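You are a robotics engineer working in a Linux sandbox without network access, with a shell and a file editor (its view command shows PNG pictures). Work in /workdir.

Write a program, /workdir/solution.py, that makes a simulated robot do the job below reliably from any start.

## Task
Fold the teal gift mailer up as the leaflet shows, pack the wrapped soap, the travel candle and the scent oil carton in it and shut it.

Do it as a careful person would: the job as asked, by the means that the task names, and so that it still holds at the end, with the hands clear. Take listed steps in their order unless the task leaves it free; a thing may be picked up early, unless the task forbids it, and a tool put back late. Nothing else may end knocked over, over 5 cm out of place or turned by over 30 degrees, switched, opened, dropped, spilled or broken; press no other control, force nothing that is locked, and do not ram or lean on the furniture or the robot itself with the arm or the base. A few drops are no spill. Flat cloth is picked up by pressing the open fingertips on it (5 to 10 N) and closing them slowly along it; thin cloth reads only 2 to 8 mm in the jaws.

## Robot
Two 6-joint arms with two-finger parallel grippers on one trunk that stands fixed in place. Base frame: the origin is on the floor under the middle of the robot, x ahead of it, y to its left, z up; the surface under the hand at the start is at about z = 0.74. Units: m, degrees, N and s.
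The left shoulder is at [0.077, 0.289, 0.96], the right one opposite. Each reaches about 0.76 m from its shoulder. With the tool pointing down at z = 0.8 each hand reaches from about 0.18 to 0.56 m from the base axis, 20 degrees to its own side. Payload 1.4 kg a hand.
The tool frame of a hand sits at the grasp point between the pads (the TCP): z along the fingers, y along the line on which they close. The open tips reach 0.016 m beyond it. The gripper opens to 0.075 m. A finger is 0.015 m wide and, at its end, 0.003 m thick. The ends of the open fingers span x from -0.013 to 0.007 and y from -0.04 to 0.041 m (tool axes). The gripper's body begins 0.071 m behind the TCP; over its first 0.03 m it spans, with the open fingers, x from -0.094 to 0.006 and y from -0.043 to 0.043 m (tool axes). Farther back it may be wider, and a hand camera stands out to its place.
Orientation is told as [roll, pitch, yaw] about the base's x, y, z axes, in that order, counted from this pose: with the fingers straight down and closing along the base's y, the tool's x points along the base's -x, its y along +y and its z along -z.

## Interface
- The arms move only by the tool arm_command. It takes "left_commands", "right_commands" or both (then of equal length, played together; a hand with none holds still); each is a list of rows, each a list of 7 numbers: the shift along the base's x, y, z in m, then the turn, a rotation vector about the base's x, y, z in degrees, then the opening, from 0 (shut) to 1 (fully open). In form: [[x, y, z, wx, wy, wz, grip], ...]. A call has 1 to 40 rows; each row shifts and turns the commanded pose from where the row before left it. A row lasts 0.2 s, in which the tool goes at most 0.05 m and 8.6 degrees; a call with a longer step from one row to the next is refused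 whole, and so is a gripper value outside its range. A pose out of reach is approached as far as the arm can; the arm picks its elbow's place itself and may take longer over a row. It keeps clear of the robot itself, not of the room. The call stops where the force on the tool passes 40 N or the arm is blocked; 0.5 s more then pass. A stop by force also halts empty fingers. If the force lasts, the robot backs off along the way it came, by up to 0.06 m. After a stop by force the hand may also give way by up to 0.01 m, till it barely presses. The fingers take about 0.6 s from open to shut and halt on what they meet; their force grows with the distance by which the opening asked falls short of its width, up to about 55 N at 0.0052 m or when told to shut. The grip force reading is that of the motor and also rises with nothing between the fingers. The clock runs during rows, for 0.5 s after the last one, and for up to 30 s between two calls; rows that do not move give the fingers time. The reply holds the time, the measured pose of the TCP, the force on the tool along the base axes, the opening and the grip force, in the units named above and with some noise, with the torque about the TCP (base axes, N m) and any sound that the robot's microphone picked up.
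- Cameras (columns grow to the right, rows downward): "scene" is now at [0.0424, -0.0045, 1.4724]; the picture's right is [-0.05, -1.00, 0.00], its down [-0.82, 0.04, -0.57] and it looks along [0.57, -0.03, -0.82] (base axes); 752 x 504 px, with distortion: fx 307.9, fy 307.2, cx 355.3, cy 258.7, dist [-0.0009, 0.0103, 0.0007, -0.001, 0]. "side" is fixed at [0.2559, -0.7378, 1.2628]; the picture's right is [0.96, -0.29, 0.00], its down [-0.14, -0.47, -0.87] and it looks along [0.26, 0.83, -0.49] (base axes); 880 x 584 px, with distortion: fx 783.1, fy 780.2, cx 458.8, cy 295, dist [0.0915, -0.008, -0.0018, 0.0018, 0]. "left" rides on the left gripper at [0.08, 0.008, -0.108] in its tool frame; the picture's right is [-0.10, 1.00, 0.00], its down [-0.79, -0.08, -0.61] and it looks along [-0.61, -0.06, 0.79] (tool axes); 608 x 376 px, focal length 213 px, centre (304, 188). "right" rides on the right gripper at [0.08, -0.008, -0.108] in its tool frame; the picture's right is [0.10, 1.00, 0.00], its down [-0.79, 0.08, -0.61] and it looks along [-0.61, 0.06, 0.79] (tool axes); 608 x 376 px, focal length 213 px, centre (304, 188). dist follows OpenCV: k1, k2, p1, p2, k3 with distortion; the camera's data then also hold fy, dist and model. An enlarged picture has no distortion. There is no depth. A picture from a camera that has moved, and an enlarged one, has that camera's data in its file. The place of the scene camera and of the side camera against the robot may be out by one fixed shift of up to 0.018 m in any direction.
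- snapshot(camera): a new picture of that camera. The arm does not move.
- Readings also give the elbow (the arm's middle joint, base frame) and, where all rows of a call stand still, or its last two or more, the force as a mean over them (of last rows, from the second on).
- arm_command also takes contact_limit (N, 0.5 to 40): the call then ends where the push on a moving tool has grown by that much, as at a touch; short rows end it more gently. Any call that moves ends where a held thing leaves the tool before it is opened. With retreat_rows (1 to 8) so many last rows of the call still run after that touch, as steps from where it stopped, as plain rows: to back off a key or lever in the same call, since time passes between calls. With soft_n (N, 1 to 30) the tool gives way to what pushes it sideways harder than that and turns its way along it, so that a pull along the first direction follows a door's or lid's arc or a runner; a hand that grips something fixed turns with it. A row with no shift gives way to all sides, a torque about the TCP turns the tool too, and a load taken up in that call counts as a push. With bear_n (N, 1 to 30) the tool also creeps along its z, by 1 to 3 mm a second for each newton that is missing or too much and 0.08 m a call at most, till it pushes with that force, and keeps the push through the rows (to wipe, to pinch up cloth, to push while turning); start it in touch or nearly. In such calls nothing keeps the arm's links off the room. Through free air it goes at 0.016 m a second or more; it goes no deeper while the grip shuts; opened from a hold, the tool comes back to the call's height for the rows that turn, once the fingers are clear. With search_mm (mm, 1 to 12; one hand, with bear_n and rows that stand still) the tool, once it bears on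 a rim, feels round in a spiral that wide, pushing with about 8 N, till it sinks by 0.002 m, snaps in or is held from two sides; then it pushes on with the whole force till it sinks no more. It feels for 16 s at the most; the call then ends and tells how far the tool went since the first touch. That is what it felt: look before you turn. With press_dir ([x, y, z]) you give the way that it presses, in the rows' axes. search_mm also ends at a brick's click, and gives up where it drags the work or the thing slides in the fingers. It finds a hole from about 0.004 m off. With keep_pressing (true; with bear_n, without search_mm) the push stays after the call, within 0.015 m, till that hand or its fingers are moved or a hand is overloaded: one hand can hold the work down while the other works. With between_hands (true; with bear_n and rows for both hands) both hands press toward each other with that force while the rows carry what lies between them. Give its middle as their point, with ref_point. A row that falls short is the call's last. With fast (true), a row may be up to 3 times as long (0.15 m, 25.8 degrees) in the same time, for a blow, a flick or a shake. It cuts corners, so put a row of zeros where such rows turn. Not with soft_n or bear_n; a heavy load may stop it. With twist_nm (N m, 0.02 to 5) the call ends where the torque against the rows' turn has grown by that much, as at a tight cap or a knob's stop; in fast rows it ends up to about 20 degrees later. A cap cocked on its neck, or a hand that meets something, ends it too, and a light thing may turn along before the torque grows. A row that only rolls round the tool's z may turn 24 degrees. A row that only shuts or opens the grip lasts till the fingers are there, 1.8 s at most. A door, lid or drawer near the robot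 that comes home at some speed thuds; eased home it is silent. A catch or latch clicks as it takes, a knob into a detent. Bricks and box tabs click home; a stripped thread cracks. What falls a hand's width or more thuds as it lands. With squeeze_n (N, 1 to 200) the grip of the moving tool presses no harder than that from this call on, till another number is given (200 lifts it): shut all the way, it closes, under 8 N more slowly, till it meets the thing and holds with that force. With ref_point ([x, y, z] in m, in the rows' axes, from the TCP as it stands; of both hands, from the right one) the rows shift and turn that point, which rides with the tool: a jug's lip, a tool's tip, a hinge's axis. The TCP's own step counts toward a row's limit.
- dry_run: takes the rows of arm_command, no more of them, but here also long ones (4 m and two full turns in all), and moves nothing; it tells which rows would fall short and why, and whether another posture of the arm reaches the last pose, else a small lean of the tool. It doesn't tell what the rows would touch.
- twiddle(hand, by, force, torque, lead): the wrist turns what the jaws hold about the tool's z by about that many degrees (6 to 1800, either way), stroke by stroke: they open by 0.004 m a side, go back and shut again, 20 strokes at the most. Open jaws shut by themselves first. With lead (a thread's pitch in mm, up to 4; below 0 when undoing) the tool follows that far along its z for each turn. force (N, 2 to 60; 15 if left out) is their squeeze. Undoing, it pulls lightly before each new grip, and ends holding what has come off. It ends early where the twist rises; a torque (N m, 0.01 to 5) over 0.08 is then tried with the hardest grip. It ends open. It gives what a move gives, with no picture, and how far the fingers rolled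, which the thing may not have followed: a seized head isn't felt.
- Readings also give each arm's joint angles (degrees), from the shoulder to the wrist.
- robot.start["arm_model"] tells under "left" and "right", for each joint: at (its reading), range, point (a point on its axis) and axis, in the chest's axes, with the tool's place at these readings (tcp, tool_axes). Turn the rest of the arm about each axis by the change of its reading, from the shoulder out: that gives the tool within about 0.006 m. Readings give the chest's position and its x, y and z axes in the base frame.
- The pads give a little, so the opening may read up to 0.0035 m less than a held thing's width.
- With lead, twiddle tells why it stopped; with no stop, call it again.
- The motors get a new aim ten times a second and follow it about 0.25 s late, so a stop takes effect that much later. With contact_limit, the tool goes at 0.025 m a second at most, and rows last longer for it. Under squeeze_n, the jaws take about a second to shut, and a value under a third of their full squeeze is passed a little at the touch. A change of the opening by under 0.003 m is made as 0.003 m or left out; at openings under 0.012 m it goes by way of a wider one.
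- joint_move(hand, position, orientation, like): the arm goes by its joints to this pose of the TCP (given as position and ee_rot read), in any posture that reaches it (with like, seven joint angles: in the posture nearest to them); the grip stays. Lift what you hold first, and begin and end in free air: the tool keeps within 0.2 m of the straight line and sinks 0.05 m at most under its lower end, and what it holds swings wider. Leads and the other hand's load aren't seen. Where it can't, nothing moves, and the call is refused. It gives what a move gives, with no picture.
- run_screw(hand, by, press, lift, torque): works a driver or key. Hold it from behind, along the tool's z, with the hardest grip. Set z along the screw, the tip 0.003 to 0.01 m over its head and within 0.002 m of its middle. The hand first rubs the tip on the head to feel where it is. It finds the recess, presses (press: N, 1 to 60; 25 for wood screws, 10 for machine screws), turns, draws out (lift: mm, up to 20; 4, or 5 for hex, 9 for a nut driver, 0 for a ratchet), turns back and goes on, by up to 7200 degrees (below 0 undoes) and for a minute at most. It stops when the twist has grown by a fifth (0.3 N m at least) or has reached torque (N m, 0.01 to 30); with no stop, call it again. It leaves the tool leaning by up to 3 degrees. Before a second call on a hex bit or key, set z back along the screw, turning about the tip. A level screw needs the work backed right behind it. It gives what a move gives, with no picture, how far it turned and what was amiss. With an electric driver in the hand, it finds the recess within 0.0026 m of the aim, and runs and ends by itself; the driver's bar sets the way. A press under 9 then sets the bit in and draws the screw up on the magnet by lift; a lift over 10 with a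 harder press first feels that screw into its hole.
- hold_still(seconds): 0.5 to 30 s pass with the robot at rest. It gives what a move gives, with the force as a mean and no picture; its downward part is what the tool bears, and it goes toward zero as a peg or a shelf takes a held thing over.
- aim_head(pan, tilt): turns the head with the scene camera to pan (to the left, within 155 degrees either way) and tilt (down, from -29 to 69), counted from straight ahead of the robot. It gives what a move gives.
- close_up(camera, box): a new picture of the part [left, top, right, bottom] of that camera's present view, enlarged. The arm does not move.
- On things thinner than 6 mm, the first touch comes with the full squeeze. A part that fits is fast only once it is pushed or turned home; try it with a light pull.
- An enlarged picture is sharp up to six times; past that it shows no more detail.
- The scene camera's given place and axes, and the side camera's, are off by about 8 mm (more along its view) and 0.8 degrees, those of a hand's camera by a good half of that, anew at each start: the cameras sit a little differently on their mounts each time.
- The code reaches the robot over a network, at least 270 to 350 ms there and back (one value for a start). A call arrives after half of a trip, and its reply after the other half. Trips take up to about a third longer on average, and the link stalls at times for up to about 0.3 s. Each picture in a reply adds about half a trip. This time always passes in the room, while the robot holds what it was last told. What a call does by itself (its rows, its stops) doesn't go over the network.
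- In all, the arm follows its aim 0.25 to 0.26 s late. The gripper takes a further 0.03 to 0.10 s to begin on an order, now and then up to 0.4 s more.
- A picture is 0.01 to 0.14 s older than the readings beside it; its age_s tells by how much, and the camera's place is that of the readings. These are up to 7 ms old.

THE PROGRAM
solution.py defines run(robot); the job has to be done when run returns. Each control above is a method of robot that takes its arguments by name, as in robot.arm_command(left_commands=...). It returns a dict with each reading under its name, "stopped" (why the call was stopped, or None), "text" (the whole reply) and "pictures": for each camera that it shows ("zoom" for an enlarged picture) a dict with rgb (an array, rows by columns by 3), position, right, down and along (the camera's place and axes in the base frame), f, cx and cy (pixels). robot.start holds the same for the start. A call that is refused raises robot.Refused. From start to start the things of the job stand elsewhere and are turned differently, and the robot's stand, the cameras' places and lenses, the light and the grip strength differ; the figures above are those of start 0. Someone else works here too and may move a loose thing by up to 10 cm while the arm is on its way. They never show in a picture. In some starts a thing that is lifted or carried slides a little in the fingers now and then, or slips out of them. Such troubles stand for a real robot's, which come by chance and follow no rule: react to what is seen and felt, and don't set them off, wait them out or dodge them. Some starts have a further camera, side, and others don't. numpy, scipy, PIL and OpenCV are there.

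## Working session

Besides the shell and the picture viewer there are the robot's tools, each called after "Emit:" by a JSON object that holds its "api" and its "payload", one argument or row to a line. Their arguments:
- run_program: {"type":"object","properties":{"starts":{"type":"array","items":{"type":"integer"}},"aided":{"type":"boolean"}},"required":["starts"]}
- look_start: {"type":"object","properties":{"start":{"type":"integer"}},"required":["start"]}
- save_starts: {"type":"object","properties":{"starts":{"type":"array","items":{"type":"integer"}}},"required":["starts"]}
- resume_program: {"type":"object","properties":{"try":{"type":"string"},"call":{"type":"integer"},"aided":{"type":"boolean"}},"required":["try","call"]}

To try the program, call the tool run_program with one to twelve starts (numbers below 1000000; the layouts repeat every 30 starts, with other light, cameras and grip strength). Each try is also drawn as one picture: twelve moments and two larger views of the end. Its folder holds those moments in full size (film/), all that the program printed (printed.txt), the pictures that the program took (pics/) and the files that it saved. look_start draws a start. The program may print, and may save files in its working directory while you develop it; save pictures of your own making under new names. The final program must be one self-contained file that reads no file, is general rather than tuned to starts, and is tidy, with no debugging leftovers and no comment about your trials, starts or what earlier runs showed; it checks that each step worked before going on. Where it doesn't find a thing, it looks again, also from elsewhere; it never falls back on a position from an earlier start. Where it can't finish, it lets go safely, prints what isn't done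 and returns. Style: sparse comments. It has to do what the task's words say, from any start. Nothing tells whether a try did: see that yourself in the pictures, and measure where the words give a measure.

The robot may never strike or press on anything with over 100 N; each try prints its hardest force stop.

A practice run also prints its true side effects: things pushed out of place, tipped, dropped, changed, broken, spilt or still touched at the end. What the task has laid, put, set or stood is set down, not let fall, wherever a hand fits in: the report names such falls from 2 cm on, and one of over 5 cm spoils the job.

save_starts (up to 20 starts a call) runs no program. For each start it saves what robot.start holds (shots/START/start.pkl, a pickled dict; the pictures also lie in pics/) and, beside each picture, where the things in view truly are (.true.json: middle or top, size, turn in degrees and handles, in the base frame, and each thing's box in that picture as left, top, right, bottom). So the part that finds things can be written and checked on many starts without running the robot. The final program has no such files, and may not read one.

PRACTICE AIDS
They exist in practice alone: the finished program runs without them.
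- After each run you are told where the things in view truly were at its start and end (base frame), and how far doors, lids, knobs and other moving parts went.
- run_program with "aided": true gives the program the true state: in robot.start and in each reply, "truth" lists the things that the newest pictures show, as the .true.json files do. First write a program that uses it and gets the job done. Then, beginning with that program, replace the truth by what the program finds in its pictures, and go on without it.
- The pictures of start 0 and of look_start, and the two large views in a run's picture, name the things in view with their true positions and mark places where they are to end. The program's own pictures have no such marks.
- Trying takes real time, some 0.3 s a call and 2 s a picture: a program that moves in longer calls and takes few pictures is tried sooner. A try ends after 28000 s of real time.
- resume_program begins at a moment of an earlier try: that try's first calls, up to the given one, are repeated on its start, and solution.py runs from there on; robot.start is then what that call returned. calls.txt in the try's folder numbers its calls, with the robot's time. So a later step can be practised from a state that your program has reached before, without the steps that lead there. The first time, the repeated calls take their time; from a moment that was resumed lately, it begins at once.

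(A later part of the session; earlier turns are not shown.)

```bash
cd /workdir && cat t22.py && cat r.sh mk.sh fin.sh && cat src/dev.py
```

```text
from mock import *
import off
for p in ((400,56,1),(410,85,0),(428,183,1),(440,60,0),(395,120,8)):
    j=mock(p,{**BOX,('wing',1):96,('wing',-1):96,'tuck':56,'lid':-5}); m=j.mailer; do(j,'cr',j.crease_corner); do(j,'in',j.tuck_in); do(j,'pr',j.press_lid); g={}
    for tag,k,w,o in j.hands.log:
        wl,wr=(w,o) if k==1 else (o,w); d=hand_gap(wl,wr)
        if d<g.get(tag,(999,))[0]: g[tag]=(round(d),arm_gap(j,wl,wr),j.mailer.local(wl.tip).round(),j.mailer.local(wr.tip).round())
    print(p,{k:(round(v[0]),*v[1:]) for k,v in worst(j).items()},g['cr'][:2],g['in'])
j=mock((410,85,0),{**BOX,('wing',1):96,('wing',-1):96,'tuck':56,'lid':-8}); m=j.mailer
rot=m.rot@posture(-5,36,-90); guide=m.rot@posture(24,-36,90)
for lid,t in [(-5,80),(20,80),(50,80),(50,116),(59,116),(68,116),(72,106),(91,88)]:
    w=j.on_lid(1,rot,lid); v=j.before_tuck(-1,guide,min(72,max(50,lid)),t,80); j.hands.at[1]=w; mm=m.folded({'lid':lid,'tuck':t})
    print(lid,t,m.local(w.tip),round(j.felt_lid(1)),panel_gaps(w,mm,8,6),m.local(v.tip),v.force@m.rot,panel_gaps(v,mm,12,6))
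# usage: sh r.sh TRY CKNAME 'python statements before work' 'steps'
sh mk.sh <<F
def run(robot):
    j=resume(robot,Job,'$1','$2')
    $3
    try: j.look(j.mailer); ${4:-j.work(j.folding_steps); j.work(j.packing_steps); j.work(j.closing_steps)}
    except GiveUp as e: print('GIVEUP',e)
    except Stop: return
    dev_end(j)
F
cd /workdir; cat $(ls src/?.py) src/dev.py - > solution.py; python3 -m py_compile solution.py && echo built
cd /workdir; cat src/?.py | grep -v '# dev$' | sed 's/except Halted as why:$/except Halted:/' | python3 -c "
import sys,re
s=sys.stdin.read(); s=re.sub(r'\n+(# -{20,})',r'\n\n\n\1',s); print(s.rstrip())" > solution.py; python3 -m py_compile solution.py && echo final built; python3 -m pyflakes solution.py 2>/dev/null
# ======== dev harness
import pickle, os, glob, time
np.set_printoptions(suppress=True, precision=1, linewidth=220)
def say(*a): print(*[round(float(x),1) if isinstance(x,(float,np.floating)) else x for x in a])
class Counted:
    def __init__(s,robot,n=0): s._r=robot; s.start=robot.start; s.Refused=robot.Refused; s.n=n; s.truth={t['name']:t for t in robot.start.get('truth',[])}; s.clock=0; s.last={}
    def __getattr__(s,k):
        f=getattr(s._r,k)
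        def g(**kw):
            s.n+=1; r=f(**kw); s.clock=r.get('clock',s.clock); s.last=r
            s.truth.update({t['name']:t for t in r.get('truth',[])})
            odd=[f'{a}: {v}'[:200] for a,v in r.items() if a not in ('stopped','text','clock','chest position','chest axes','head pan, tilt','truth','pictures') and not a.startswith(('left_','right_')) and 'joints allow' not in a and 'stops so far' not in a and not a.startswith('stopped')]
            pass
            if (odd or r.get('stopped')) and k not in('dry_run','snapshot','close_up'): print('  !',s.n,k,r.get('stopped'),odd)
            return r
        return g
def plain(o): return {k:v for k,v in vars(o).items() if k not in('robot','hands','arms','scene','mailer','rgb','teal','card','colours','table','goods','last_look')}
def ck(j,name):
    st={k:v for k,v in j.hands.state.items() if k!='pictures'}
    pickle.dump(dict(n=j.robot.n,job=plain(j),hands={**plain(j.hands),'state':st,'goals':{s:vars(w) for s,w in j.hands.goals.items()}},arms={s:plain(a) for s,a in j.hands.arms.items()},scene=plain(j.scene),mailer=plain(j.mailer),table=plain(j.table),goods=[plain(g) for g in getattr(j,'goods',[])],truth=j.robot.truth),open(f'ck_{name}.pkl','wb'))
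    print(f'== {name} call {j.robot.n} t={j.robot.clock:.0f}')
def new(cls,d): o=cls.__new__(cls); vars(o).update(d); return o
def resume(robot,cls,tr,name):
    d=pickle.load(open(f'/workdir/runs/{tr}/ck_{name}.pkl','rb')); r=Counted(robot,d['n']); r.truth={**d['truth'],**r.truth}
    j=new(cls,d['job']); j.robot=r; j.hands=new(Hands,d['hands']); j.hands.robot=r; vars(j.hands).setdefault('goals',{}); j.hands.arms={s:new(Arm,a) for s,a in d['arms'].items()}
    for a in j.hands.arms.values(): a.limits=np.maximum(a.range.T+[[2],[-2]],vec(-180,-180,STRAIGHT_ELBOW,-180,-180,-180))
    j.hands.goals={s:new(Way,w) for s,w in j.hands.goals.items()}
    vars(j).setdefault('tabs',{1:0,-1:0}); vars(j).setdefault('pried',set()); j.scene=new(View,d['scene']); j.mailer=new(Mailer,d['mailer'])
    if 'table' in d: j.table=new(Table,d['table'])
    if d.get('goods'): j.goods=[new(Good,g) for g in d['goods']]
    return j
TN={'front':'front wall','back':'back wall','lid':'lid','tuck':'tuck flap'}
for _s in SIDES:
    for _a,_b in (('front ear','front ear'),('back ear','back ear'),('outer','outer wall'),('top','wall top'),('inner','inner wall'),('wing','lid wing')): TN[_a,_s]=NAME[_s]+' '+_b
def short(n): return n if isinstance(n,str) else NAME[n[1]][0].upper()+''.join(w[:2] for w in n[0].split())
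def true_angles(j): return {k:j.robot.truth['teal gift mailer '+v]['now'] for k,v in TN.items() if 'teal gift mailer '+v in j.robot.truth}
def true_place(j):
    m=j.robot.truth['teal gift mailer']; return vec(1e3*m['centre'][0],1e3*m['centre'][1],m['yaw']+90)
def fmt(a): return ' '.join(f'{short(k)}={v:.0f}' for k,v in a.items() if abs(v)>1.6)
from scipy.spatial import cKDTree
def hand_cloud(gap):
    P=[]
    for s in np.r_[0:30:3,30:82:5]:
        x0=np.interp(s,[0,47,70],[-8,-48,-94]); y1=np.interp(s,[0,26,69],[2.2,7,24.5])
        for x in np.linspace(x0,6.5,max(3,int((6.5-x0)/5))):
            for y in (0,y1): P+=[(x,gap/2+y,16-s),(x,-gap/2-y,16-s)]
    for s in (81,98,115):
        for x in np.linspace(-97,7,12):
            for y in np.linspace(-43,43,10): P.append((x,y,16-s))
    for s in range(115,270,12):
        for a in range(0,360,20): P.append((-44+(30 if s<210 else 42)*cos(a),(30 if s<210 else 42)*sin(a),16-s))
    for k in np.linspace(0,1,8): P+=[(7+70*k,y,16-112-25*k) for y in(-10,10)]
    for x in (72,92,112):
        for y in(-24,0,24):
            for s in(120,140,160): P.append((x,y,16-s))
    return np.array(P)-TIP
def cloud(w): return hand_cloud(w.gap)@w.rot.T+w.tip
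def hand_gap(a,b): return cKDTree(cloud(a)).query(cloud(b))[0].min()
def panel_gaps(w,m,below=8,smin=0):
    C=cloud(w); C=C[-(C-w.tip)@w.rot[:,2]>=smin]; out={}
    for n,(R,t) in m.frames().items():
        p=PANELS[n]; L=(C-t)@R; d=np.hypot(np.maximum((L[:,:2]@p.normals.T-p.limits).max(1),0),np.maximum(abs(L[:,2]-CARD/2)-CARD/2,0))
        if d.min()<below: out[short(n)]=(round(float(d.min()),1),int(-(C[d.argmin()]-w.tip)@w.rot[:,2]))
    return out
def now(j,s): return Way(*j.hands.pose(s),j.hands.gap(s))
VERBOSE=[1]; SHOWN={}
def news(j):
    a=true_angles(j); out={k:v for k,v in a.items() if abs(v-SHOWN.get(k,0))>0.8}; SHOWN.update(out)
    return ' '.join(f'{short(k)}={v:.0f}' for k,v in out.items())
def tr(j,tag,*sides,fresh=False):
    if not VERBOSE[0]: return
    m=j.mailer; h=j.hands; hg=hand_gap(*[Way(*h.told[s],h.gaps[s]) for s in SIDES])
    if fresh and j.robot.truth: j.picture_of(m)
    print(' ',tag,' '.join(f'{NAME[s][0]}:{m.local(h.tip(s)).round()} F{h.force(s)@m.rot}' for s in sides),'|',news(j),'|',true_place(j) if j.robot.truth and fresh else '',f'HANDS {hg:.0f}' if hg<40 else '')
def trace(j,tag,side,way):
    if VERBOSE[0]>1: tr(j,f'{tag} lag {(way.tip-j.hands.tip(side))@j.mailer.rot}',side,fresh=VERBOSE[0]>2)
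def true_good(j,g):
    t=j.robot.truth[g.name]; off=j.offset
    g.foot=vec(1e3*t['centre'][0]+off[0],1e3*t['centre'][1]+off[1],1e3*t['foot_top_z'][0]); g.heading=t['yaw']+off[2]
STOP=[None]; CHEAT=[0]; TRIES=[99]
class Stop(Exception): pass
def dev_step(j,key,n):
    if n>=TRIES[0]: raise Stop()
    name=key[0]+''.join(c for c in key[1][:24] if c.isalpha() or c=='-')[:8]+str(n)
    if name==STOP[0]: ck(j,name); raise Stop()
    ck(j,name)
def fresh_angles(j):
    seen={t['name'] for t in j.robot.last.get('truth',[])}
    return {k:v for k,v in true_angles(j).items() if 'teal gift mailer '+TN[k] in seen}
def dev_keep(j,view,m,before,creases):
    d=dict(view=plain(view),rgb=view.rgb.astype('uint8'),place=m.place.copy(),prior=dict(m.angles),before=dict(before.angles),creases=creases)
    if j.robot.truth: d.update(true=true_angles(j),fresh=list(fresh_angles(j)),true_place=true_place(j))
    pickle.dump(d,open(f'look_{j.robot.n:03d}.pkl','wb'))
SEEN={}
def dev_seen(j,m,view,share,count):
    ch={k:v for k,v in m.angles.items() if abs(v-SEEN.get(k,0))>2.5}; SEEN.update(ch)
    out=f'  look {j.robot.n} {m.place} {share:.2f}/{count} '+' '.join(f'{short(k)}={v:.0f}' for k,v in ch.items())
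    if j.robot.truth:
        ta=fresh_angles(j); bad={k:v for k,v in ta.items() if abs(v-m.angles[k])>3}
        out+=f' | off {m.place-true_place(j)} '+' '.join(f'{short(k)} {m.angles[k]:.0f}!={v:.0f}' for k,v in bad.items())
        if CHEAT[0]: m.angles.update({k:v for k,v in ta.items() if abs(v-m.angles[k])>CHEAT[0]})
    print(out)
def skeleton(j,s,w):
    a=j.hands.arms[s]; q=a.aim(w)[0]; _,_,J,P=a.true(q); ax=J[3:].T
    seg=[(P[2]+30*EZ,P[3]),(P[3]-25*ax[3],P[3]+25*ax[3]),(P[3],P[4]),(P[4]-40*ax[4],P[4]+25*ax[4]),(P[5],w.tip+w.rot@vec(-42,0,-125))]
    return np.vstack([np.linspace(p,r,10) for p,r in seg])
def arm_gap(j,wl,wr):
    A,B=skeleton(j,LEFT,wl),skeleton(j,RIGHT,wr); D=np.linalg.norm(A[:,None]-B[None],axis=2)-76; i,k=np.unravel_index(D.argmin(),D.shape)
    x=min(cKDTree(A).query(cloud(wr))[0].min(),cKDTree(B).query(cloud(wl))[0].min())-38
    return f'{D.min():.0f}({i/10:.1f},{k/10:.1f})/{x:.0f}/{hand_gap(wl,wr):.0f}'
def wrist_gaps(j,s,w,m,below=20):
    C=skeleton(j,s,w)[10:40]; out={}
    for n,(R,t) in m.frames().items():
        p=PANELS[n]; L=(C-t)@R; d=np.hypot(np.maximum((L[:,:2]@p.normals.T-p.limits).max(1),0),abs(L[:,2]))-38
        if d.min()<below: out['w'+short(n)]=round(float(d.min()))
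    return out
def goods_truth(j): return {n:t for n,t in j.robot.truth.items() if 'mailer ' not in n}
def dev_found(j,v,missing):
    pickle.dump(dict(view=plain(v),rgb=v.rgb.astype('uint8'),truth=goods_truth(j),place=j.mailer.place),open(f'goods_{j.robot.n:03d}.pkl','wb'))
    out=[]
    for g in j.goods:
        if g in missing: out.append('MISSING'); continue
        t=j.robot.truth.get(g.name); o=f'{j.mailer.local(g.foot).round()}/{wrap(g.heading-j.mailer.place[2],180):.0f}'
        if t:
            tm=Mailer(true_place(j)); o+=f" err{(j.mailer.local(g.foot)-tm.local(vec(*(1e3*np.array(t['centre'][:2])),1e3*t['foot_top_z'][0]))).round()}"+(f" TILT{t['tilt']}" if t['tilt']>3 else '')
        out.append(o)
    print('  goods',*out)
def dev_hand(j,g):
    v=j.hand_view(RIGHT)
    pickle.dump(dict(view=plain(v),rgb=v.rgb.astype('uint8'),truth=goods_truth(j),good=plain(g)),open(f'hand_{j.robot.n:03d}.pkl','wb'))
def dev_film(j):
    try: j.robot.snapshot(camera='side')
    except Exception as e: pass

def dev_end(j):
    if j.mailer is not None: ck(j,'end')
    if j.robot.truth: print('END',fmt(true_angles(j)))
```

```bash
cd /workdir && cat src/a.py src/b.py src/c.py
```

```text
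"""Fold the gift mailer, pack the three goods and shut it.

Lengths are in mm, angles in degrees, forces in N. The mailer's own frame has its origin on
the table under the middle of the base, X toward the lid and Y to the left.
"""
import copy
import re
from collections import Counter

import cv2
import numpy as np
from scipy.ndimage import map_coordinates
from scipy.optimize import lsq_linear
from scipy.spatial.transform import Rotation

TABLE = 740.0
LEFT, RIGHT = 1, -1
SIDES = (LEFT, RIGHT)
NAME = {LEFT: 'left', RIGHT: 'right'}
EX, EY, EZ = np.eye(3)
DOWN = np.diag([-1.0, 1.0, -1.0])


class GiveUp(Exception):
    """The job cannot be carried on."""


class Halted(Exception):
    """A step did not go as planned and has to be begun again."""


def vec(*values):
    return np.array(values, float)


def sin(angle):
    return np.sin(np.radians(angle))


def cos(angle):
    return np.cos(np.radians(angle))


def unit(v):
    return np.asarray(v, float) / np.linalg.norm(v)


def wrap(angle, period=360):
    return (angle + period / 2) % period - period / 2


def turn(axis, angle):
    """Rotation matrix about a unit axis."""
    x, y, z = axis
    k = np.array([[0, -z, y], [z, 0, -x], [-y, x, 0]])
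    return np.eye(3) + sin(angle) * k + (1 - cos(angle)) * k @ k


def from_rotvec(v):
    return Rotation.from_rotvec(v, degrees=True).as_matrix()


def to_rotvec(rot):
    return Rotation.from_matrix(rot).as_rotvec(degrees=True)


# ---------------------------------------------------------------- arms

JOINTS = [0, 1, 3, 4, 5, 6]
STIFFNESS = np.radians([80e3, 80e3, 80e3, 10e3, 10e3, 10e3])  # N mm per degree
FRICTION = vec(400, 600, 600, 80, 80, 80)  # N mm
GIVE = 0.08  # how much the links yield under load, as a share of what the motors show
STRAIGHT_ELBOW = 30
TIP = vec(-2.5, 0, 16)  # middle of the fingers' end, in the tool frame
FULL_GAP = 75.0
# Boxes round the gripper's body, the wrist, the camera's stalk and the camera, from the fingertip in tool axes.
BULK = np.array([[(-94, -43, -115), (10, 43, -72)], [(-80, -38, -270), (-4, 38, -115)],
                 [(9, -10, -140), (80, 10, -112)], [(74, -24, -160), (115, 24, -120)]])


class Arm:
    """Kinematics of one arm: as the motors read it, and as it truly stands."""

    def __init__(self, start, side):
        model = start['arm_model'][NAME[side]]
        chest = np.array(start['chest position'])
        self.side = side
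        self.zero = np.array(model['at'])[JOINTS]
        self.range = np.array(model['range'])[JOINTS]
        self.limits = np.maximum(self.range.T + [[2], [-2]], vec(-180, -180, STRAIGHT_ELBOW, -180, -180, -180))
        self.points = 1e3 * (np.array(model['point'])[JOINTS] + chest)
        self.axes = [unit(a) for a in np.array(model['axis'])[JOINTS]]
        self.tcp = 1e3 * (np.array(model['tcp']) + chest)
        self.tool = Rotation.from_matrix(np.array(model['tool_axes']).T).as_matrix()
        self.offsets, self.shift = np.zeros(6), np.zeros(3)
        self.lens_turn, self.lens_shift = np.zeros(3), np.zeros(3)

    def read(self, q):
        """Fingertip, tool axes, Jacobian (per degree) and joint places for these joint angles."""
        rot, move, axes, points = np.eye(3), np.zeros(3), [], []
        for axis, point, angle in zip(self.axes, self.points, q - self.zero):
            axes.append(rot @ axis)
            points.append(rot @ point + move)
            step = turn(axis, angle)
            move = move + rot @ (point - step @ point)
            rot = rot @ step
        axes, points = np.array(axes), np.array(points)
        tip = rot @ (self.tcp + self.tool @ TIP) + move
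        jacobian = np.vstack([np.radians(np.cross(axes, tip - points).T), axes.T])
        return tip, rot @ self.tool, jacobian, points

    def true(self, q):
        tip, rot, jacobian, points = self.read(q + self.offsets)
        return tip + self.shift, rot, jacobian, points + self.shift

    def solve(self, model, tip, rot, q, limits=None):
        """Joint angles for a pose. Where they would pass their limits, the hand leans to keep its tip in place."""
        low, high = self.range.T if limits is None else limits
        q = np.clip(q, low, high)
        for _ in range(30):
            at, axes, jacobian, _ = model(q)
            turns = vec(0.3, 0.15, 0.3)[:, None] * rot.T
            jacobian = np.vstack([jacobian[:3], turns @ jacobian[3:], 0.02 * np.eye(6)])
            error = np.r_[tip - at, turns @ to_rotvec(rot @ axes.T), np.zeros(6)]
            step = np.linalg.lstsq(jacobian, error, rcond=None)[0]
            if (q + step < low).any() or (q + step > high).any():
                step = lsq_linear(jacobian, error, (low - q, high - q), method='bvls').x
            q = q + step * min(1, 25 / (abs(step).max() + 1e-9))
            if abs(step).max() < 0.01:
                break
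        return q

    def guess(self, tip):
        out = tip - self.points[0]
        swing = -self.side * np.degrees(np.arctan2(out[1], out[0]))
        return vec(swing, 35, 90, 40, 90, swing)

    def nearest(self, tip, rot):
        return self.read(self.solve(self.read, tip, rot, self.guess(tip), self.limits))[:2]

    def yielding(self, q, way):
        jacobian = self.true(q)[2]
        return (1 + GIVE) * (np.degrees(jacobian[:3].T) @ way.force + jacobian[3:].T @ way.moment) / STIFFNESS

    def aim(self, way):
        """The joint angles at a waypoint, and those to command so that the hand exerts its load there."""
        q = self.solve(self.true, way.tip, way.rot, self.guess(way.tip), self.limits)
        q = self.solve(self.true, way.tip, way.rot, q, self.limits - self.yielding(q, way))
        return q, np.clip(q + self.yielding(q, way), *self.limits)

    def margin(self, way, obstacles=np.zeros((1, 3))):
        """How comfortably a waypoint is reached, roughly in degrees; negative if it is not."""
        q, told = self.aim(way)
        tip, rot, _, _ = self.true(q)
        miss = np.linalg.norm(np.r_[tip - way.tip, to_rotvec(rot @ way.rot.T)])
        near = ((obstacles - tip) @ rot)[:, None]
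        room = np.maximum(BULK[:, 0] - near, near - BULK[:, 1]).max(2).min()
        tip, rot, _, points = self.read(told)
        body = [tip + rot @ p for p in ([105, 0, -140], [-42, 0, -110], [-42, 0, -210])] + [points[3]]
        slab = min(max(p[0] - 140, p[2] - 880) - r for p, r in zip(body, (25, 65, 40, 45)))
        pole = min(np.hypot(*p[:2]) for p in body) - 130
        return min(abs(told - self.limits).min() - miss, slab / 2, pole / 2, room / 1.5)


class Way:
    """A waypoint: true fingertip place, tool axes, finger gap, and the load to exert there."""

    def __init__(self, tip, rot, gap=0.0, force=(0, 0, 0), moment=(0, 0, 0)):
        self.tip, self.rot, self.gap = np.array(tip, float), rot, gap
        self.force, self.moment = np.array(force, float), np.array(moment, float)

    def but(self, shift=0.0, **changes):
        return Way(**{**vars(self), 'tip': self.tip + shift, **changes})


def difference(start, end):
    """The shift of the TCP and the turn that lead from one pose to another."""
    return np.r_[end[0] - start[0] - (end[1] - start[1]) @ TIP, to_rotvec(end[1] @ start[1].T)]


def between(start, end, share):
    return start[0] + share * (end[0] - start[0]), from_rotvec(share * to_rotvec(end[1] @ start[1].T)) @ start[1]


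class Hands:
    """Moves both hands by true poses, and keeps track of what the robot was told."""

    carrying, clicks = False, 0

    def __init__(self, robot):
        self.robot = robot
        self.state = dict(robot.start)
        self.arms = {s: Arm(robot.start, s) for s in SIDES}
        self.told = {s: self.reading(s) for s in SIDES}
        self.gaps = {s: self.gap(s) for s in SIDES}
        self.trims = {s: 1 for s in SIDES}
        self.goals = {}

    def note(self, reply):
        self.state.update(reply)
        self.clicks += str(reply.get('heard')).count('click')
        return reply

    def reading(self, side):
        rot = Rotation.from_euler('xyz', self.state[NAME[side] + '_ee_rot'], degrees=True).as_matrix() @ DOWN
        return 1e3 * np.array(self.state[NAME[side] + '_position']) + rot @ TIP, rot

    def gap(self, side):
        return min(FULL_GAP, 1e3 * self.state[NAME[side] + '_finger_gap'])

    def joints(self, side):
        arm = self.arms[side]
        return arm.solve(arm.read, *self.reading(side), np.array(self.state[NAME[side] + '_joint angles'])[JOINTS])

    def lag(self, side):
        arm, q = self.arms[side], self.joints(side)
        return q, arm.solve(arm.read, *self.told[side], q) - q

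    def pose(self, side):
        q, lag = self.lag(side)
        return self.arms[side].true(q - GIVE * lag)[:2]

    def tip(self, side):
        return self.pose(side)[0]

    def force(self, side):
        """What the fingertip exerts, from how far the soft joints lag behind their aim."""
        q, lag = self.lag(side)
        lever = np.degrees(self.arms[side].true(q)[2][:3].T)
        return np.linalg.lstsq(lever / FRICTION[:, None], STIFFNESS * lag / FRICTION, rcond=None)[0]

    def rows(self, paths, step):
        """The commanded poses and gaps, row by row, each with the number of its waypoint."""
        def longest(pairs, step, angle):
            steps = np.array([difference(a, b) for a, b in pairs]).reshape(-1, 2, 3)
            return (np.linalg.norm(steps, axis=2) / [step, angle]).max()

        rows, poses = [], dict(self.told)
        for leg in range(max(map(len, paths.values()))):
            ways = {s: path[min(leg, len(path) - 1)] for s, path in paths.items()}
            ends = {s: self.arms[s].read(self.arms[s].aim(way)[1])[:2] for s, way in ways.items()}
            least = int(longest([(poses[s], ends[s]) for s in paths], step, 8)) + 1
            for count in range(least, 4 * least + 4):
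                lines = {s: [poses[s]] + [self.arms[s].nearest(*between(poses[s], ends[s], k / count))
                                          for k in range(1, count)] + [ends[s]] for s in paths}
                if longest([pair for line in lines.values() for pair in zip(line, line[1:])], 49, 8.5) < 1:
                    break
            else:
                raise Halted('there is no smooth way')
            rows += [(leg, {s: (lines[s][k + 1], np.clip(ways[s].gap, 0, FULL_GAP)) for s in paths}) for k in range(count)]
            poses.update(ends)
        return rows

    def play(self, rows, **options):
        """One call of the robot. Returns how many rows were done, and why it ended early if it did."""
        sides, commands = list(rows[0][1]), {}
        poses = {s: [self.told[s]] + [row[s][0] for _, row in rows] for s in sides}
        for s in sides:
            commands[NAME[s] + '_commands'] = [
                [*(difference(a, b) / [1e3, 1e3, 1e3, 1, 1, 1]).tolist(), float(row[s][1] / FULL_GAP)]
                for a, b, (_, row) in zip(poses[s], poses[s][1:], rows)]
        idle = {s: self.reading(s) for s in SIDES if s not in sides}
        try:
            reply = self.note(self.robot.arm_command(**commands, **options))
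        except self.robot.Refused as why:
            raise Halted(f'refused: {why}')
        short = {s: why for s in sides for key, why in reply.items() if key.startswith(NAME[s] + ' hand out of reach')}
        trouble = reply['stopped'] or ' '.join(short.values())
        numbers = re.findall(r'row (\d+)', trouble)
        done = min([int(n) for n in numbers] + [len(rows)])
        for s in sides:
            self.told[s], self.gaps[s] = rows[done - 1][1][s]
        for s, why in short.items():
            length = np.linalg.norm(difference(*poses[s][done - 1:done + 1])[:3])
            lack = 1e3 * float((re.findall(r'short by ([\d.]+) m', why) or [0])[0])
            self.told[s], self.trims[s] = between(*poses[s][done - 1:done + 1], max(0, 1 - lack / (length + 0.1))), 0
        for s in SIDES if reply['stopped'] else ():
            self.told[s], self.trims[s] = idle.get(s) or self.reading(s), 0
        return done, trouble

    def move(self, paths, step=35.0, rest=0, **options):
        """Play a path (or one waypoint) for each hand named."""
        paths = {s: p if isinstance(p, list) else [p] for s, p in paths.items()}
        self.goals.update({s: path[-1] for s, path in paths.items()})
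        rows = self.rows(paths, step)
        rows += rows[-1:] * rest
        for first in range(0, len(rows), 40):
            done, trouble = self.play(rows[first:first + 40], **options)
            if 'left the tool' in trouble and not self.carrying:
                # Card sliding out of open jaws stops the call and takes the load off both hands.
                leg = rows[first + done - 1][0]
                return self.move({s: paths.get(s, [])[leg:] or self.goals[s] for s in self.goals}, step, rest, **options)
            if trouble:
                raise Halted(trouble)

    def trim(self, side):
        """With the hand at rest in free air, correct the record of what it was told."""
        self.trims[side] += 1
        self.told[side] = between(self.told[side], self.reading(side), max(1 / self.trims[side], 0.1))

# ---------------------------------------------------------------- the mailer

CARD = 2.5
ROLL = {'outer': 90, 'top': 80, 'inner': 100}  # the creases of a finished side wall
MOST = {'front': 108, 'back': 108, 'lid': 92, 'tuck': 90}  # how far creases can stand when left alone


class Panel:
    """A rigid piece of the blank. Its outline is given flat, and it folds up about its crease."""

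    def __init__(self, parent, crease, outward, outline, creased, holes=()):
        self.parent = parent
        self.crease = vec(*crease, CARD / 2)
        self.outward = vec(*outward, 0)
        self.axis = np.cross(self.outward, EZ)
        outline = np.array(outline, float)
        hull = cv2.convexHull(outline.astype('float32'))[:, 0].astype(float)
        sides = np.roll(hull, -1, 0) - hull
        self.normals = sides[:, ::-1] * [1, -1] / np.linalg.norm(sides, axis=1)[:, None]
        self.limits = (self.normals * hull).sum(1)
        self.outline = np.c_[outline, np.full(len(outline), CARD / 2)]
        marks = []
        for loop, sign in [(outline, 1)] + [(np.array(h, float), -1) for h in holes]:
            sign *= np.sign(cv2.contourArea(loop.astype('float32'), True))
            for i, (a, b) in enumerate(zip(loop, np.roll(loop, -1, 0))):
                length = np.linalg.norm(b - a)
                normal = sign * (b - a)[::-1] * [1, -1] / length
                count = int(length / 5) if length > 6 else 0
                cut = loop is not outline or i not in creased
                marks += [[*(a + (b - a) * (k + 0.5) / count), CARD / 2, *normal, 0, cut] for k in range(count)]
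        self.marks = np.array(marks).reshape(-1, 7)
        self.spread = np.vstack([k * self.marks[::2, :3] + (1 - k) * self.outline.mean(0) for k in (1, 0.65, 0.3)])


def both_halves(half):
    return half + [(x, -y) for x, y in half[::-1]]


def make_panels():
    slots = [[(a * 17, b * 84.7), (a * 39.7, b * 84.7), (a * 39.7, b * 89.4), (a * 17, b * 89.4)]
             for a in (1, -1) for b in (1, -1)]
    panels = {
        'base': Panel(None, (0, 0), (1, 0), both_halves([(-54.1, 93.3), (54.1, 93.3)]), range(4), slots),
        'front': Panel('base', (-54.1, 0), (-1, 0), both_halves(
            [(-54.1, 91.1), (-108.7, 91.1), (-108.7, 10.8), (-103.3, 9.4), (-98.6, 3.5)]), (0, 8, 9)),
        'back': Panel('base', (54.1, 0), (1, 0), both_halves([(54.1, 91.1), (109.3, 91.1)]), range(4)),
        'lid': Panel('back', (108.7, 0), (1, 0), both_halves([(107.7, 83), (213.5, 83)]), range(4)),
        'tuck': Panel('lid', (212.3, 0), (1, 0), both_halves(
            [(212.3, 77.6), (239, 77.6), (248, 75.8), (255.3, 71), (260, 63.7), (261.8, 55)]), (11,))}
    ear = [(57.3, 89.8), (57.3, 136.3), (61, 140.2), (91.2, 140.2), (105.3, 115), (107, 89.8)]
    for side in SIDES:
        for name, parent, crease, outline, creased in (
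                ('front ear', 'front', 89.8, [(-x, y) for x, y in ear], (5,)),
                ('back ear', 'back', 89.8, ear, (5,)),
                ('outer', 'base', 93.3, [(55.3, 93.3), (55.3, 149.5), (-55.3, 149.5), (-55.3, 93.3)], (1, 3)),
                ('top', ('outer', side), 148.2, [(51, 147.1), (51, 156.3), (-51, 156.3), (-51, 147.1)], (1, 3)),
                ('inner', ('top', side), 155.1, [
                    (51, 155.1), (48.4, 208.8), (38.5, 208.8), (17.5, 208.8), (-17.5, 208.8), (-38.5, 208.8),
                    (-48.4, 208.8), (-51, 155.1)], (2, 4, 7)),
                ('wing', 'lid', 81.7, [
                    (111.3, 81.7), (112.5, 90), (116, 97), (121.5, 104.5), (130, 112.5), (141.5, 120),
                    (155.3, 128.3), (190.6, 128.3), (206.7, 81.7)], (8,))):
            panels[name, side] = Panel(
                parent, (0, side * crease), (0, side), [(x, side * y) for x, y in outline], creased)
    return panels


PANELS = make_panels()


class Mailer:
    """Where the mailer lies (x, y, heading) and how far each crease is folded."""

    def __init__(self, place, angles=None):
        self.place = np.array(place, float)
        self.angles = dict(angles or {name: 0.0 for name in PANELS})

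    def folded(self, changes):
        return Mailer(self.place, {**self.angles, **changes})

    @property
    def rot(self):
        return turn(EZ, self.place[2])

    def at(self, *point):
        return vec(*self.place[:2], TABLE) + self.rot @ vec(*point)

    def way(self, *direction):
        return self.rot @ vec(*direction)

    def local(self, point):
        return (point - self.at(0, 0, 0)) @ self.rot

    def frames(self):
        """For each panel, the rotation and shift that take its flat outline into the room."""
        frames = {'base': (self.rot, self.at(0, 0, 0))}
        for name, panel in PANELS.items():
            if panel.parent:
                rot, shift = frames[panel.parent]
                fold = turn(panel.axis, self.angles[name])
                frames[name] = rot @ fold, shift + rot @ (panel.crease - fold @ panel.crease)
        return frames

    def corners(self):
        return [PANELS[name].outline @ rot.T + shift for name, (rot, shift) in self.frames().items()]

    def surface(self):
        return np.vstack([PANELS[name].spread @ rot.T + shift for name, (rot, shift) in self.frames().items()])

    def exposed(self):
        """The panels whose edges are not covered by others."""
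        covered = [(ear, s) for s in SIDES if self.rolled(s) > 250 for ear in ('front ear', 'back ear')]
        return [name for name in PANELS if name not in covered + ['base'] * bool(self.angles['front'] > 60)]

    def rolled(self, side):
        """The angle of a side's inner wall against the table."""
        return sum(self.angles[name, side] for name in ROLL)


def carried_by(name):
    """A panel and all that hangs on it."""
    return [name] + [n for child, p in PANELS.items() if p.parent == name for n in carried_by(child)]
```

```bash
cd /workdir && cat src/f.py src/g.py
```

```text
# ---------------------------------------------------------------- looking and moving about

# Where a hand looks at the blank from: along its reach, across it, height; lean back, lean aside, roll.
LOOKOUTS = [(-40, 0, 170, 10, 0, 0), (-60, 60, 110, 35, 25, 50), (20, 40, 70, 10, 35, -70),
            (-110, 0, 80, 42, 0, 0), (-20, -50, 90, 25, -30, -60), (-60, -40, 100, 15, -25, 75),
            (0, 0, 130, 20, 10, 30), (-70, 20, 120, 25, -10, -30)]


def posture(back=0.0, aside=0.0, roll=0.0):
    """Tool axes for a hand that leans toward -X and toward +Y, with its jaws turned from Y by roll."""
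    along = -unit([-np.tan(np.radians(back)), np.tan(np.radians(aside)), 1])
    across = unit(np.cross(turn(EZ, roll) @ EY, along))
    return np.c_[across, np.cross(along, across), along]


def slant(side, toward, rise):
    """Tool axes for a low hand that comes from its side, swung toward -X and raised over the table."""
    return turn(EZ, side * toward) @ posture(0, side * (90 - rise))


class Station:
    """The robot at its table: both hands, the head's camera and what is known of the mailer."""

    def __init__(self, robot):
        self.robot, self.hands = robot, Hands(robot)
        self.mailer = self.scene = self.table = self.last_look = None
        self.tabs = {s: 0 for s in SIDES}
        self.head_turn, self.head_shift = np.eye(3), np.zeros(3)

    def home(self, side):
        return Way((250, 460 if side == LEFT else -420, 920), DOWN)

    def park(self, *sides):
        ways = {s: Way(*self.hands.pose(s), self.hands.gaps[s]) for s in sides}
        self.hands.move({s: [way.but(max(0, TABLE + 120 - way.tip[2]) * EZ), self.home(s).but(gap=way.gap)]
                         for s, way in ways.items()}, step=45)

    def withdraw(self, side, back=60):
        """Let go, back the hand out along its fingers and raise it."""
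        hands = self.hands
        way = Way(*hands.pose(side), hands.gaps[side])
        if hands.gap(side) > way.gap + 1.5:
            way.gap = hands.gap(side) + 14
        out = way.but(-back * way.rot[:, 2] + (60 - back) * EZ)
        hands.move({side: [way] * 3 + [out, out.but(max(0, TABLE + 100 - out.tip[2]) * EZ)]}, step=25, squeeze_n=200)

    def get_clear(self):
        self.hands.carrying = False
        waiting = sorted(SIDES, key=lambda s: -self.hands.tip(s)[2])
        for back in (60, 60, 25, 0, 0, -20, 0, 0):
            side = waiting.pop(0)
            try:
                if self.hands.tip(side)[2] < TABLE + 150:
                    self.withdraw(side, back)
                self.park(side)
            except Halted:
                waiting.append(side)
            if not waiting:
                return

    def corrected(self, picture):
        view = View(picture)
        view.rot, view.eye = self.head_turn @ view.rot, view.eye + self.head_shift
        return view

    def close_up(self, box):
        view = self.corrected(self.robot.close_up(camera='scene', box=box)['pictures']['zoom'])
        view.box = box
        return view

    def hand_view(self, side):
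        hands = self.hands
        picture = hands.note(self.robot.snapshot(camera=NAME[side]))['pictures'][NAME[side]]
        sighting = Sighting(picture, hands.joints(side), hands.reading(side), hands.gap(side))
        sighting.view.rot, sighting.view.eye = sighting.expected(hands.arms[side])
        return sighting.view

    def enlarge(self, points, border=30):
        """A close-up from the head's camera that takes in these points."""
        pixels, size = self.scene.project(np.array(points)), self.scene.size
        middle = (pixels.max(0) + pixels.min(0)) / 2
        half = size * np.clip(((np.ptp(pixels, axis=0) / 2 + border * self.scene.f / 800) / size).max(), 0.085, 0.5)
        middle = np.clip(middle, half, size - half)
        return self.close_up([int(v) for v in np.r_[middle - half, middle + half]])

    def picture_of(self, mailer, border=30):
        return self.enlarge(np.vstack(mailer.corners()), border)

    def survey(self):
        """Find the flat blank and set the head's camera right by it."""
        for pan in (6, 30, -20):
            self.hands.note(self.robot.aim_head(pan=pan, tilt=60))
            self.head_turn, self.head_shift = np.eye(3), np.zeros(3)
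            self.scene = View(self.robot.snapshot(camera='scene')['pictures']['scene'])
            mailer, score = find_mailer(self.scene, Mailer((400, 100, 0)), range(-180, 180, 4), 450)
            if score < 0.6:
                continue
            view = self.picture_of(mailer)
            rot, eye = view.rot, view.eye
            fit_edges(mailer, view, [20, 12, 8, 6], place=(20, 20, 5))
            share, count = fit_edges(mailer, view, [8, 5, 3, 2, 2], camera=(1, 10))
            if share > 0.7 and count > 200:
                self.mailer, self.head_turn, self.head_shift = mailer, view.rot @ rot.T, view.eye - eye
                self.table = Table(self.overview(), mailer)
                return
        raise GiveUp('the flat mailer was not found')

    def lookout(self, side, spec, gap):
        arm, (along, across, height, back, aside, roll) = self.hands.arms[side], spec
        out = self.mailer.at(20, 0, 0) - arm.points[0]
        facing = turn(EZ, np.degrees(np.arctan2(out[1], out[0])))
        rot, distance = facing @ posture(back, side * aside, side * roll), np.hypot(*out[:2]) + along
        for _ in range(12):
            tip = vec(*arm.points[0][:2], TABLE) + facing @ vec(distance, side * across, height)
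            if arm.margin(Way(tip, rot)) > 5:
                return Way(tip, rot, gap)
            distance += 25 * np.sign(430 - distance)
        return None

    def calibrate_arm(self, side):
        """Learn how the arm truly stands from its own camera's pictures of the blank."""
        hands, arm, sightings = self.hands, self.hands.arms[side], []
        for i, spec in enumerate(LOOKOUTS):
            way = self.lookout(side, spec, 0.0 if i % 2 else FULL_GAP)
            if way is None or len(sightings) >= 6:
                continue
            hands.move({side: way}, step=45, rest=3)
            picture = hands.note(self.robot.snapshot(camera=NAME[side]))['pictures'][NAME[side]]
            hands.trim(side)
            sighting = Sighting(picture, hands.joints(side), hands.reading(side), hands.gap(side))
            if locate_camera(arm, sighting, self.mailer, rough=len(sightings) < 2):
                sightings.append(sighting)
                fit_arm(arm, sightings)
        self.park(side)
        fingertips = find_fingertips(arm, sightings)
        misfits = fit_arm(arm, sightings, fingertips)
        say('calibrated', side, np.round(misfits, 1), len(fingertips), arm.offsets, arm.shift, arm.lens_shift)  # dev
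        return len(fingertips) > 0 and sum(m < 5 for m in misfits) >= 5

    def calibrate(self):
        for _ in range(4):
            try:
                self.park(*SIDES)
                self.survey()
                if all(map(self.calibrate_arm, SIDES)) and fit_edges(
                        self.mailer, self.picture_of(self.mailer), [2], place=(0.1, 0.1, 0.1))[0] > 0.7:
                    return
            except Halted as why:
                say('   HALTED', why)  # dev
                self.get_clear()
        raise GiveUp('the arms could not be calibrated')

    def overview(self):
        self.scene = self.corrected(self.robot.snapshot(camera='scene')['pictures']['scene'])
        return self.scene

    def look(self, before):
        """With the hands out of the way, see where the mailer is and how it is folded now."""
        m = self.mailer
        fixed = [(name, s) for s in SIDES if self.tabs[s] for name in (*ROLL, 'front ear', 'back ear')]
        fixed += ['base'] + ['front', 'back'] * all(self.tabs.values())
        fixed += [('wing', s) for s in SIDES if m.angles['lid'] > 60]
        for attempt in range(4):
            shut = ['lid', 'tuck'] if m.angles['lid'] > 60 and attempt == 0 else []
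            creases = [name for name in PANELS if name not in fixed + shut]
            view = self.enlarge(np.vstack(m.corners() + Mailer(m.place, before.angles).corners()), 40)
            dev_keep(self, view, m, before, creases)  # dev
            m = read_creases(m, view, creases)
            share, count = fit_edges(m, view, [2], place=(0.1, 0.1, 0.1))
            dev_seen(self, m, view, share, count)  # dev
            if share > (0.3 if attempt > 1 else 0.45) and count > 50:
                self.mailer, self.last_look = m, view
                return
            m = find_mailer(self.overview(), before if attempt % 2 else self.mailer, range(-60, 61, 3), 170)[0]
        raise GiveUp('the mailer is not to be seen')

    def confirm(self):
        """Make sure that no card has turned up where there was none at the last look."""
        view = self.close_up(self.last_look.box)
        scale = view.f / np.linalg.norm(self.mailer.at(0, 0, 0) - view.eye)
        leaning = [self.mailer.folded({'back': self.mailer.angles['back'] + a}) for a in (-10, 0, 10)]
        known = np.max([self.last_look.teal] + [silhouette(m, view) for m in leaning], 0).astype('uint8')
        known = cv2.dilate(known, np.ones((int(8 * scale),) * 2))
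        fresh = cv2.morphologyEx((view.teal > known).astype('uint8'), cv2.MORPH_OPEN, np.ones((3, 3)))
        if fresh.sum() > 100 * scale ** 2: say('   confirm', fresh.sum() / scale ** 2)  # dev
        if fresh.sum() > 900 * scale ** 2:
            raise Halted('the mailer has moved')

# ---------------------------------------------------------------- handling the card


def jut(rot, direction):
    """How far the end of a finger stands out from its middle in a direction."""
    x, y, z = direction @ rot
    return max(6.2 * x, -4.5 * x) + 1.3 * (1 - z)


def pressing(point, rot, force=0.0):
    return Way(point + jut(rot, -EZ) * EZ, rot, 0, -force * EZ)


def behind(mailer, name, point, rot, push=0.0, draw=0.0, clear=0.0):
    """A fingertip on the outside of a panel, pushing it in and toward its crease."""
    (axes, shift), outward = mailer.frames()[name], PANELS[name].outward
    normal = axes[:, 2]
    return Way(axes @ vec(*point, 0) + shift - (jut(rot, normal) + clear) * normal, rot, 0,
               push * normal - draw * axes @ outward)


def moment(name, angle, rest):
    """Roughly what it takes, in N mm, to bend a crease from its rest to an angle."""
    kind = name if isinstance(name, str) else name[0]
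    limit = {'front': 230, 'back': 230, 'lid': 170, 'tuck': 160, 'front ear': 50, 'back ear': 50}.get(kind, 105)
    return limit * np.clip((angle - rest) / max(12, 0.7 * rest), 0, 1)


def rest_after(peak):
    """The angle to which a crease springs back."""
    return max(0.0, 0.6 * (peak - 16))


def first_fit(options, margin):
    """The first option with a good margin of reach, or else the best one."""
    best = (-np.inf, None)
    for option in options:
        best = max(best, (margin(option), option), key=lambda pair: pair[0])
        if best[0] > 6:
            break
    if best[0] < 2: say('   posture', best[1] if isinstance(best[1], tuple) else '', best[0])  # dev
    return best[1]


class Handler(Station):
    untouched = False  # nothing has been folded since the last look

    def easiest(self, side, options, ways):
        return first_fit(options, lambda option: min(map(self.hands.arms[side].margin, ways(option))))

    def stance(self, side, postures, point, force=0.0, height=CARD):
        """Tool axes with which a fingertip can bear on a point of the mailer."""
        m = self.mailer
        return m.rot @ posture(*self.easiest(
            side, postures, lambda p: [pressing(m.at(*point, height), m.rot @ posture(*p), force)]))

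    def travel(self, side, way, height=90):
        """Go to a waypoint by way of a safe height."""
        tip, rot = self.hands.pose(side)
        level = max(TABLE + height, min(tip[2], way.tip[2]))
        self.hands.move({side: [Way((*tip[:2], max(level, tip[2])), rot, self.hands.gaps[side]),
                                way.but(max(0, level - way.tip[2]) * EZ), way]}, rest=2)
        self.hands.trim(side)
        if self.untouched:
            self.confirm()

    def press(self, spots, force):
        """Set fingertips on the card and bear down: spots gives a point and tool axes for each hand."""
        for side, (point, rot) in spots.items():
            self.travel(side, pressing(point + 8 * EZ, rot))
        self.hands.move({s: [pressing(p - 2 * EZ, rot)] * 2 + [pressing(p, rot, force)]
                         for s, (p, rot) in spots.items()}, step=8)

    def hold(self, side, point, postures, force, height=CARD):
        self.press({side: (self.mailer.at(*point, height), self.stance(side, postures, point, force, height))}, force)

    def lift_off(self, *sides, height=30):
        ways = {s: Way(*self.hands.pose(s), self.hands.gaps[s]) for s in sides}
        self.hands.move({s: [way, way.but(height * EZ)] for s, way in ways.items()})

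    def pry(self, side, name, edge, span, rot, top):
        """Bend a flat flap up with one hand: one finger bears on the card behind the crease, the
        other takes the flap by its cut edge, and the hand rocks over the first."""
        hands, panel = self.hands, PANELS[name]
        out, axis = self.mailer.rot @ panel.outward, self.mailer.rot @ panel.axis
        pivot = self.mailer.at(*edge, CARD + jut(rot, -EZ)) - span * out

        def rocked(angle, lift, gap, inner=0.0, outer=0.0):
            half = turn(axis, angle) @ out * (gap / 2 + 1)
            return Way(pivot + half + lift * EZ, turn(axis, angle) @ rot, gap,
                       -(inner + outer) * EZ, (inner - outer) * np.cross(half, EZ))

        wide = span + 5
        self.travel(side, rocked(-2.3, 6, wide))
        hands.move({side: [rocked(-2.3, -2, wide)] * 2 + [rocked(-2.3, 0, wide, 22, 5)]}, step=6)
        hands.move({side: rocked(-2.3, 0, span - 1, 22, 5).but(gap=0)}, squeeze_n=12, rest=7)
        tr(self, f'pinched {hands.gap(side):.1f}', side)  # dev
        hands.move({side: [rocked(a, 0, span - 1, 25, -min(3, a / 4)).but(gap=0) for a in np.linspace(0, top, 8)]})
        tr(self, f'rocked {hands.gap(side):.1f}', side)  # dev
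        hands.move({side: [rocked(top, 0, span - 1, 12).but(gap=span + 12)] * 2 + [
            rocked(top / 2, 0, span + 12, 4), rocked(top / 2, 50, span + 12)]}, squeeze_n=200)

    def sweep(self, side, path, angles, most=4.0):
        """Follow path(angle, extra push) through the angles, pushing harder where the fingertip falls behind."""
        extra, self.untouched = 0.0, False
        for start, end in zip(angles, angles[1:]):
            steps = np.linspace(start, end, 4)[1:]
            for _ in range(3):
                self.hands.move({side: [path(a, extra) for a in steps]}, step=12)
                way = path(end, 0.0)
                lag = (way.tip - self.hands.tip(side)) @ unit(path(end, 1.0).force - way.force)
                extra, steps = np.clip(extra + 0.15 * lag, 0, most), [end]
                trace(self, f'  a{end:.0f} extra {extra:.1f}', side, way)  # dev
                if lag < 5:
                    break

    def follow(self, side, ways, most):
        """Take the fingertip through the waypoints, with more force where it is held back. Returns its last lag."""
        hands, extra, self.untouched = self.hands, np.zeros(3), False
        for way in ways:
            for _ in range(3):
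                hands.move({side: way.but(force=way.force + extra)}, step=10)
                lag = way.tip - hands.tip(side)
                extra = np.clip(extra + 0.11 * lag, -most, most)
                trace(self, f'  gap {way.gap:.0f} extra {extra @ self.mailer.rot}', side, way)  # dev
                if np.linalg.norm(lag) < 5.5:
                    break
            if np.linalg.norm(lag) > 16:
                break
        return np.linalg.norm(lag)

    def on_wall(self, side, place, lean, down=0.0):
        """Jaws shut on the top of a side wall."""
        m = Mailer(place)
        return Way(m.at(-12, 90 * side, 39), m.rot @ posture(lean), 0, -down * EZ)

    def grip_wall(self, side, down, *places):
        """Take the box by a side wall, in a way that also suits these other places."""
        place = self.mailer.place
        lean = self.easiest(side, (33, 39, 44), lambda b: [self.on_wall(side, p, b, down) for p in (place, *places)])
        way = self.on_wall(side, place, lean)
        self.travel(side, way.but(38 * EZ, gap=30), height=110)
        self.hands.move({side: way.but(gap=30)}, step=15, rest=1)
        self.hands.move({side: way}, squeeze_n=25, rest=5)
        if not 6 < self.hands.gap(side) < 12:
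            raise Halted('the wall is not in the jaws')
        self.hands.move({side: self.on_wall(side, place, lean, down)}, step=8)
        return lean

    def let_go_wall(self, side):
        way = Way(*self.hands.pose(side), 28)
        self.hands.move({side: [way.but(gap=0), way, way, way.but(-45 * way.rot[:, 2]), way.but(
            -45 * way.rot[:, 2] + 50 * EZ)]}, step=20, squeeze_n=200)

    def slide_box(self, route):
        """Slide the box along a list of places, held by a side wall."""
        side = max(SIDES, key=lambda s: min(self.hands.arms[s].margin(self.on_wall(s, p, 36))
                                            for p in (route[0], route[-1])))
        lean = self.grip_wall(side, 1.0, route[-1])
        self.hands.move({side: [self.on_wall(side, p, lean, 1.0) for p in route]}, step=15, rest=2)
        self.let_go_wall(side)
        self.mailer.place = route[-1].copy()

    def slide_blank(self, route, force=6):
        """Slide the unfolded mailer along a list of places, with a fingertip on each side panel."""
        def ways(side, lean, places):
            rot = posture(lean[0], side * lean[1], side * lean[2])
            return [pressing(Mailer(place).at(-10, 118 * side, CARD), rot, force) for place in places]

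        leans = ((10, 15, 0), (15, 30, -45), (25, 38, -45), (0, 15, -60), (-12, 15, -80), (-22, 10, -80))
        paths = {s: ways(s, self.easiest(s, leans, lambda lean: ways(s, lean, route[::2] + route[-1:])), route)
                 for s in SIDES}
        self.press({s: (self.mailer.at(-10, 118 * s, CARD), path[0].rot) for s, path in paths.items()}, force)
        self.hands.move({s: [b.but(force=b.force + (0.42 * force + 2) * unit(b.tip - a.tip)) for a, b in zip(path, path[1:])]
                         for s, path in paths.items()}, step=15, rest=1)
        self.lift_off(*SIDES)
        self.mailer.place = route[-1].copy()

    def route(self, ideal, room, slack=1.5):
        """A way over the bare table to the best place for the work, or None if the mailer lies well enough.
        Each row of ideal gives a y, and the x and heading that suit the arms there."""
        m, table = self.mailer, self.table
        foot = m.local(m.surface())
        foot = foot[foot[:, 2] < 65]
        shift, (ys, xs, headings) = np.mean([arm.shift for arm in self.hands.arms.values()], 0), np.array(ideal).T

        def clearance(place):
            return table.clearance(foot @ turn(EZ, place[2]).T + place)

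        def cost(place):
            x, y = place[:2] - shift[:2]
            overhang = max(0, table.edge + 95 - place[0])
            return (((x - np.interp(y, ys, xs)) / 22) ** 2 + ((place[2] - np.interp(y, ys, headings)) / 4.5) ** 2
                    + ((y - ys[0]) / 60) ** 2 + (overhang / 8) ** 2)

        now = clearance(m.place)
        places = np.mgrid[340:500:8, 20:360:8, -6:26:2].reshape(3, -1).T.astype(float)
        for goal in sorted(places, key=cost):
            if cost(m.place) + max(0, 0.6 * room - now) / 4 < 1.15 * cost(goal) + slack:
                return None
            for detour in (0, 40, 80, 130) if clearance(goal) >= room else ():
                stops = [m.place, m.place + detour * EY, goal + detour * EY, goal]
                route = [m.place] + [p for a, b in zip(stops, stops[1:]) for p in np.linspace(
                    a, b, int(np.ceil(np.linalg.norm((b - a) * [1, 1, 3]) / 25)) + 1)[1:]]
                if min(map(clearance, route)) >= min(now - 3, 8):
                    return route
        return None
```

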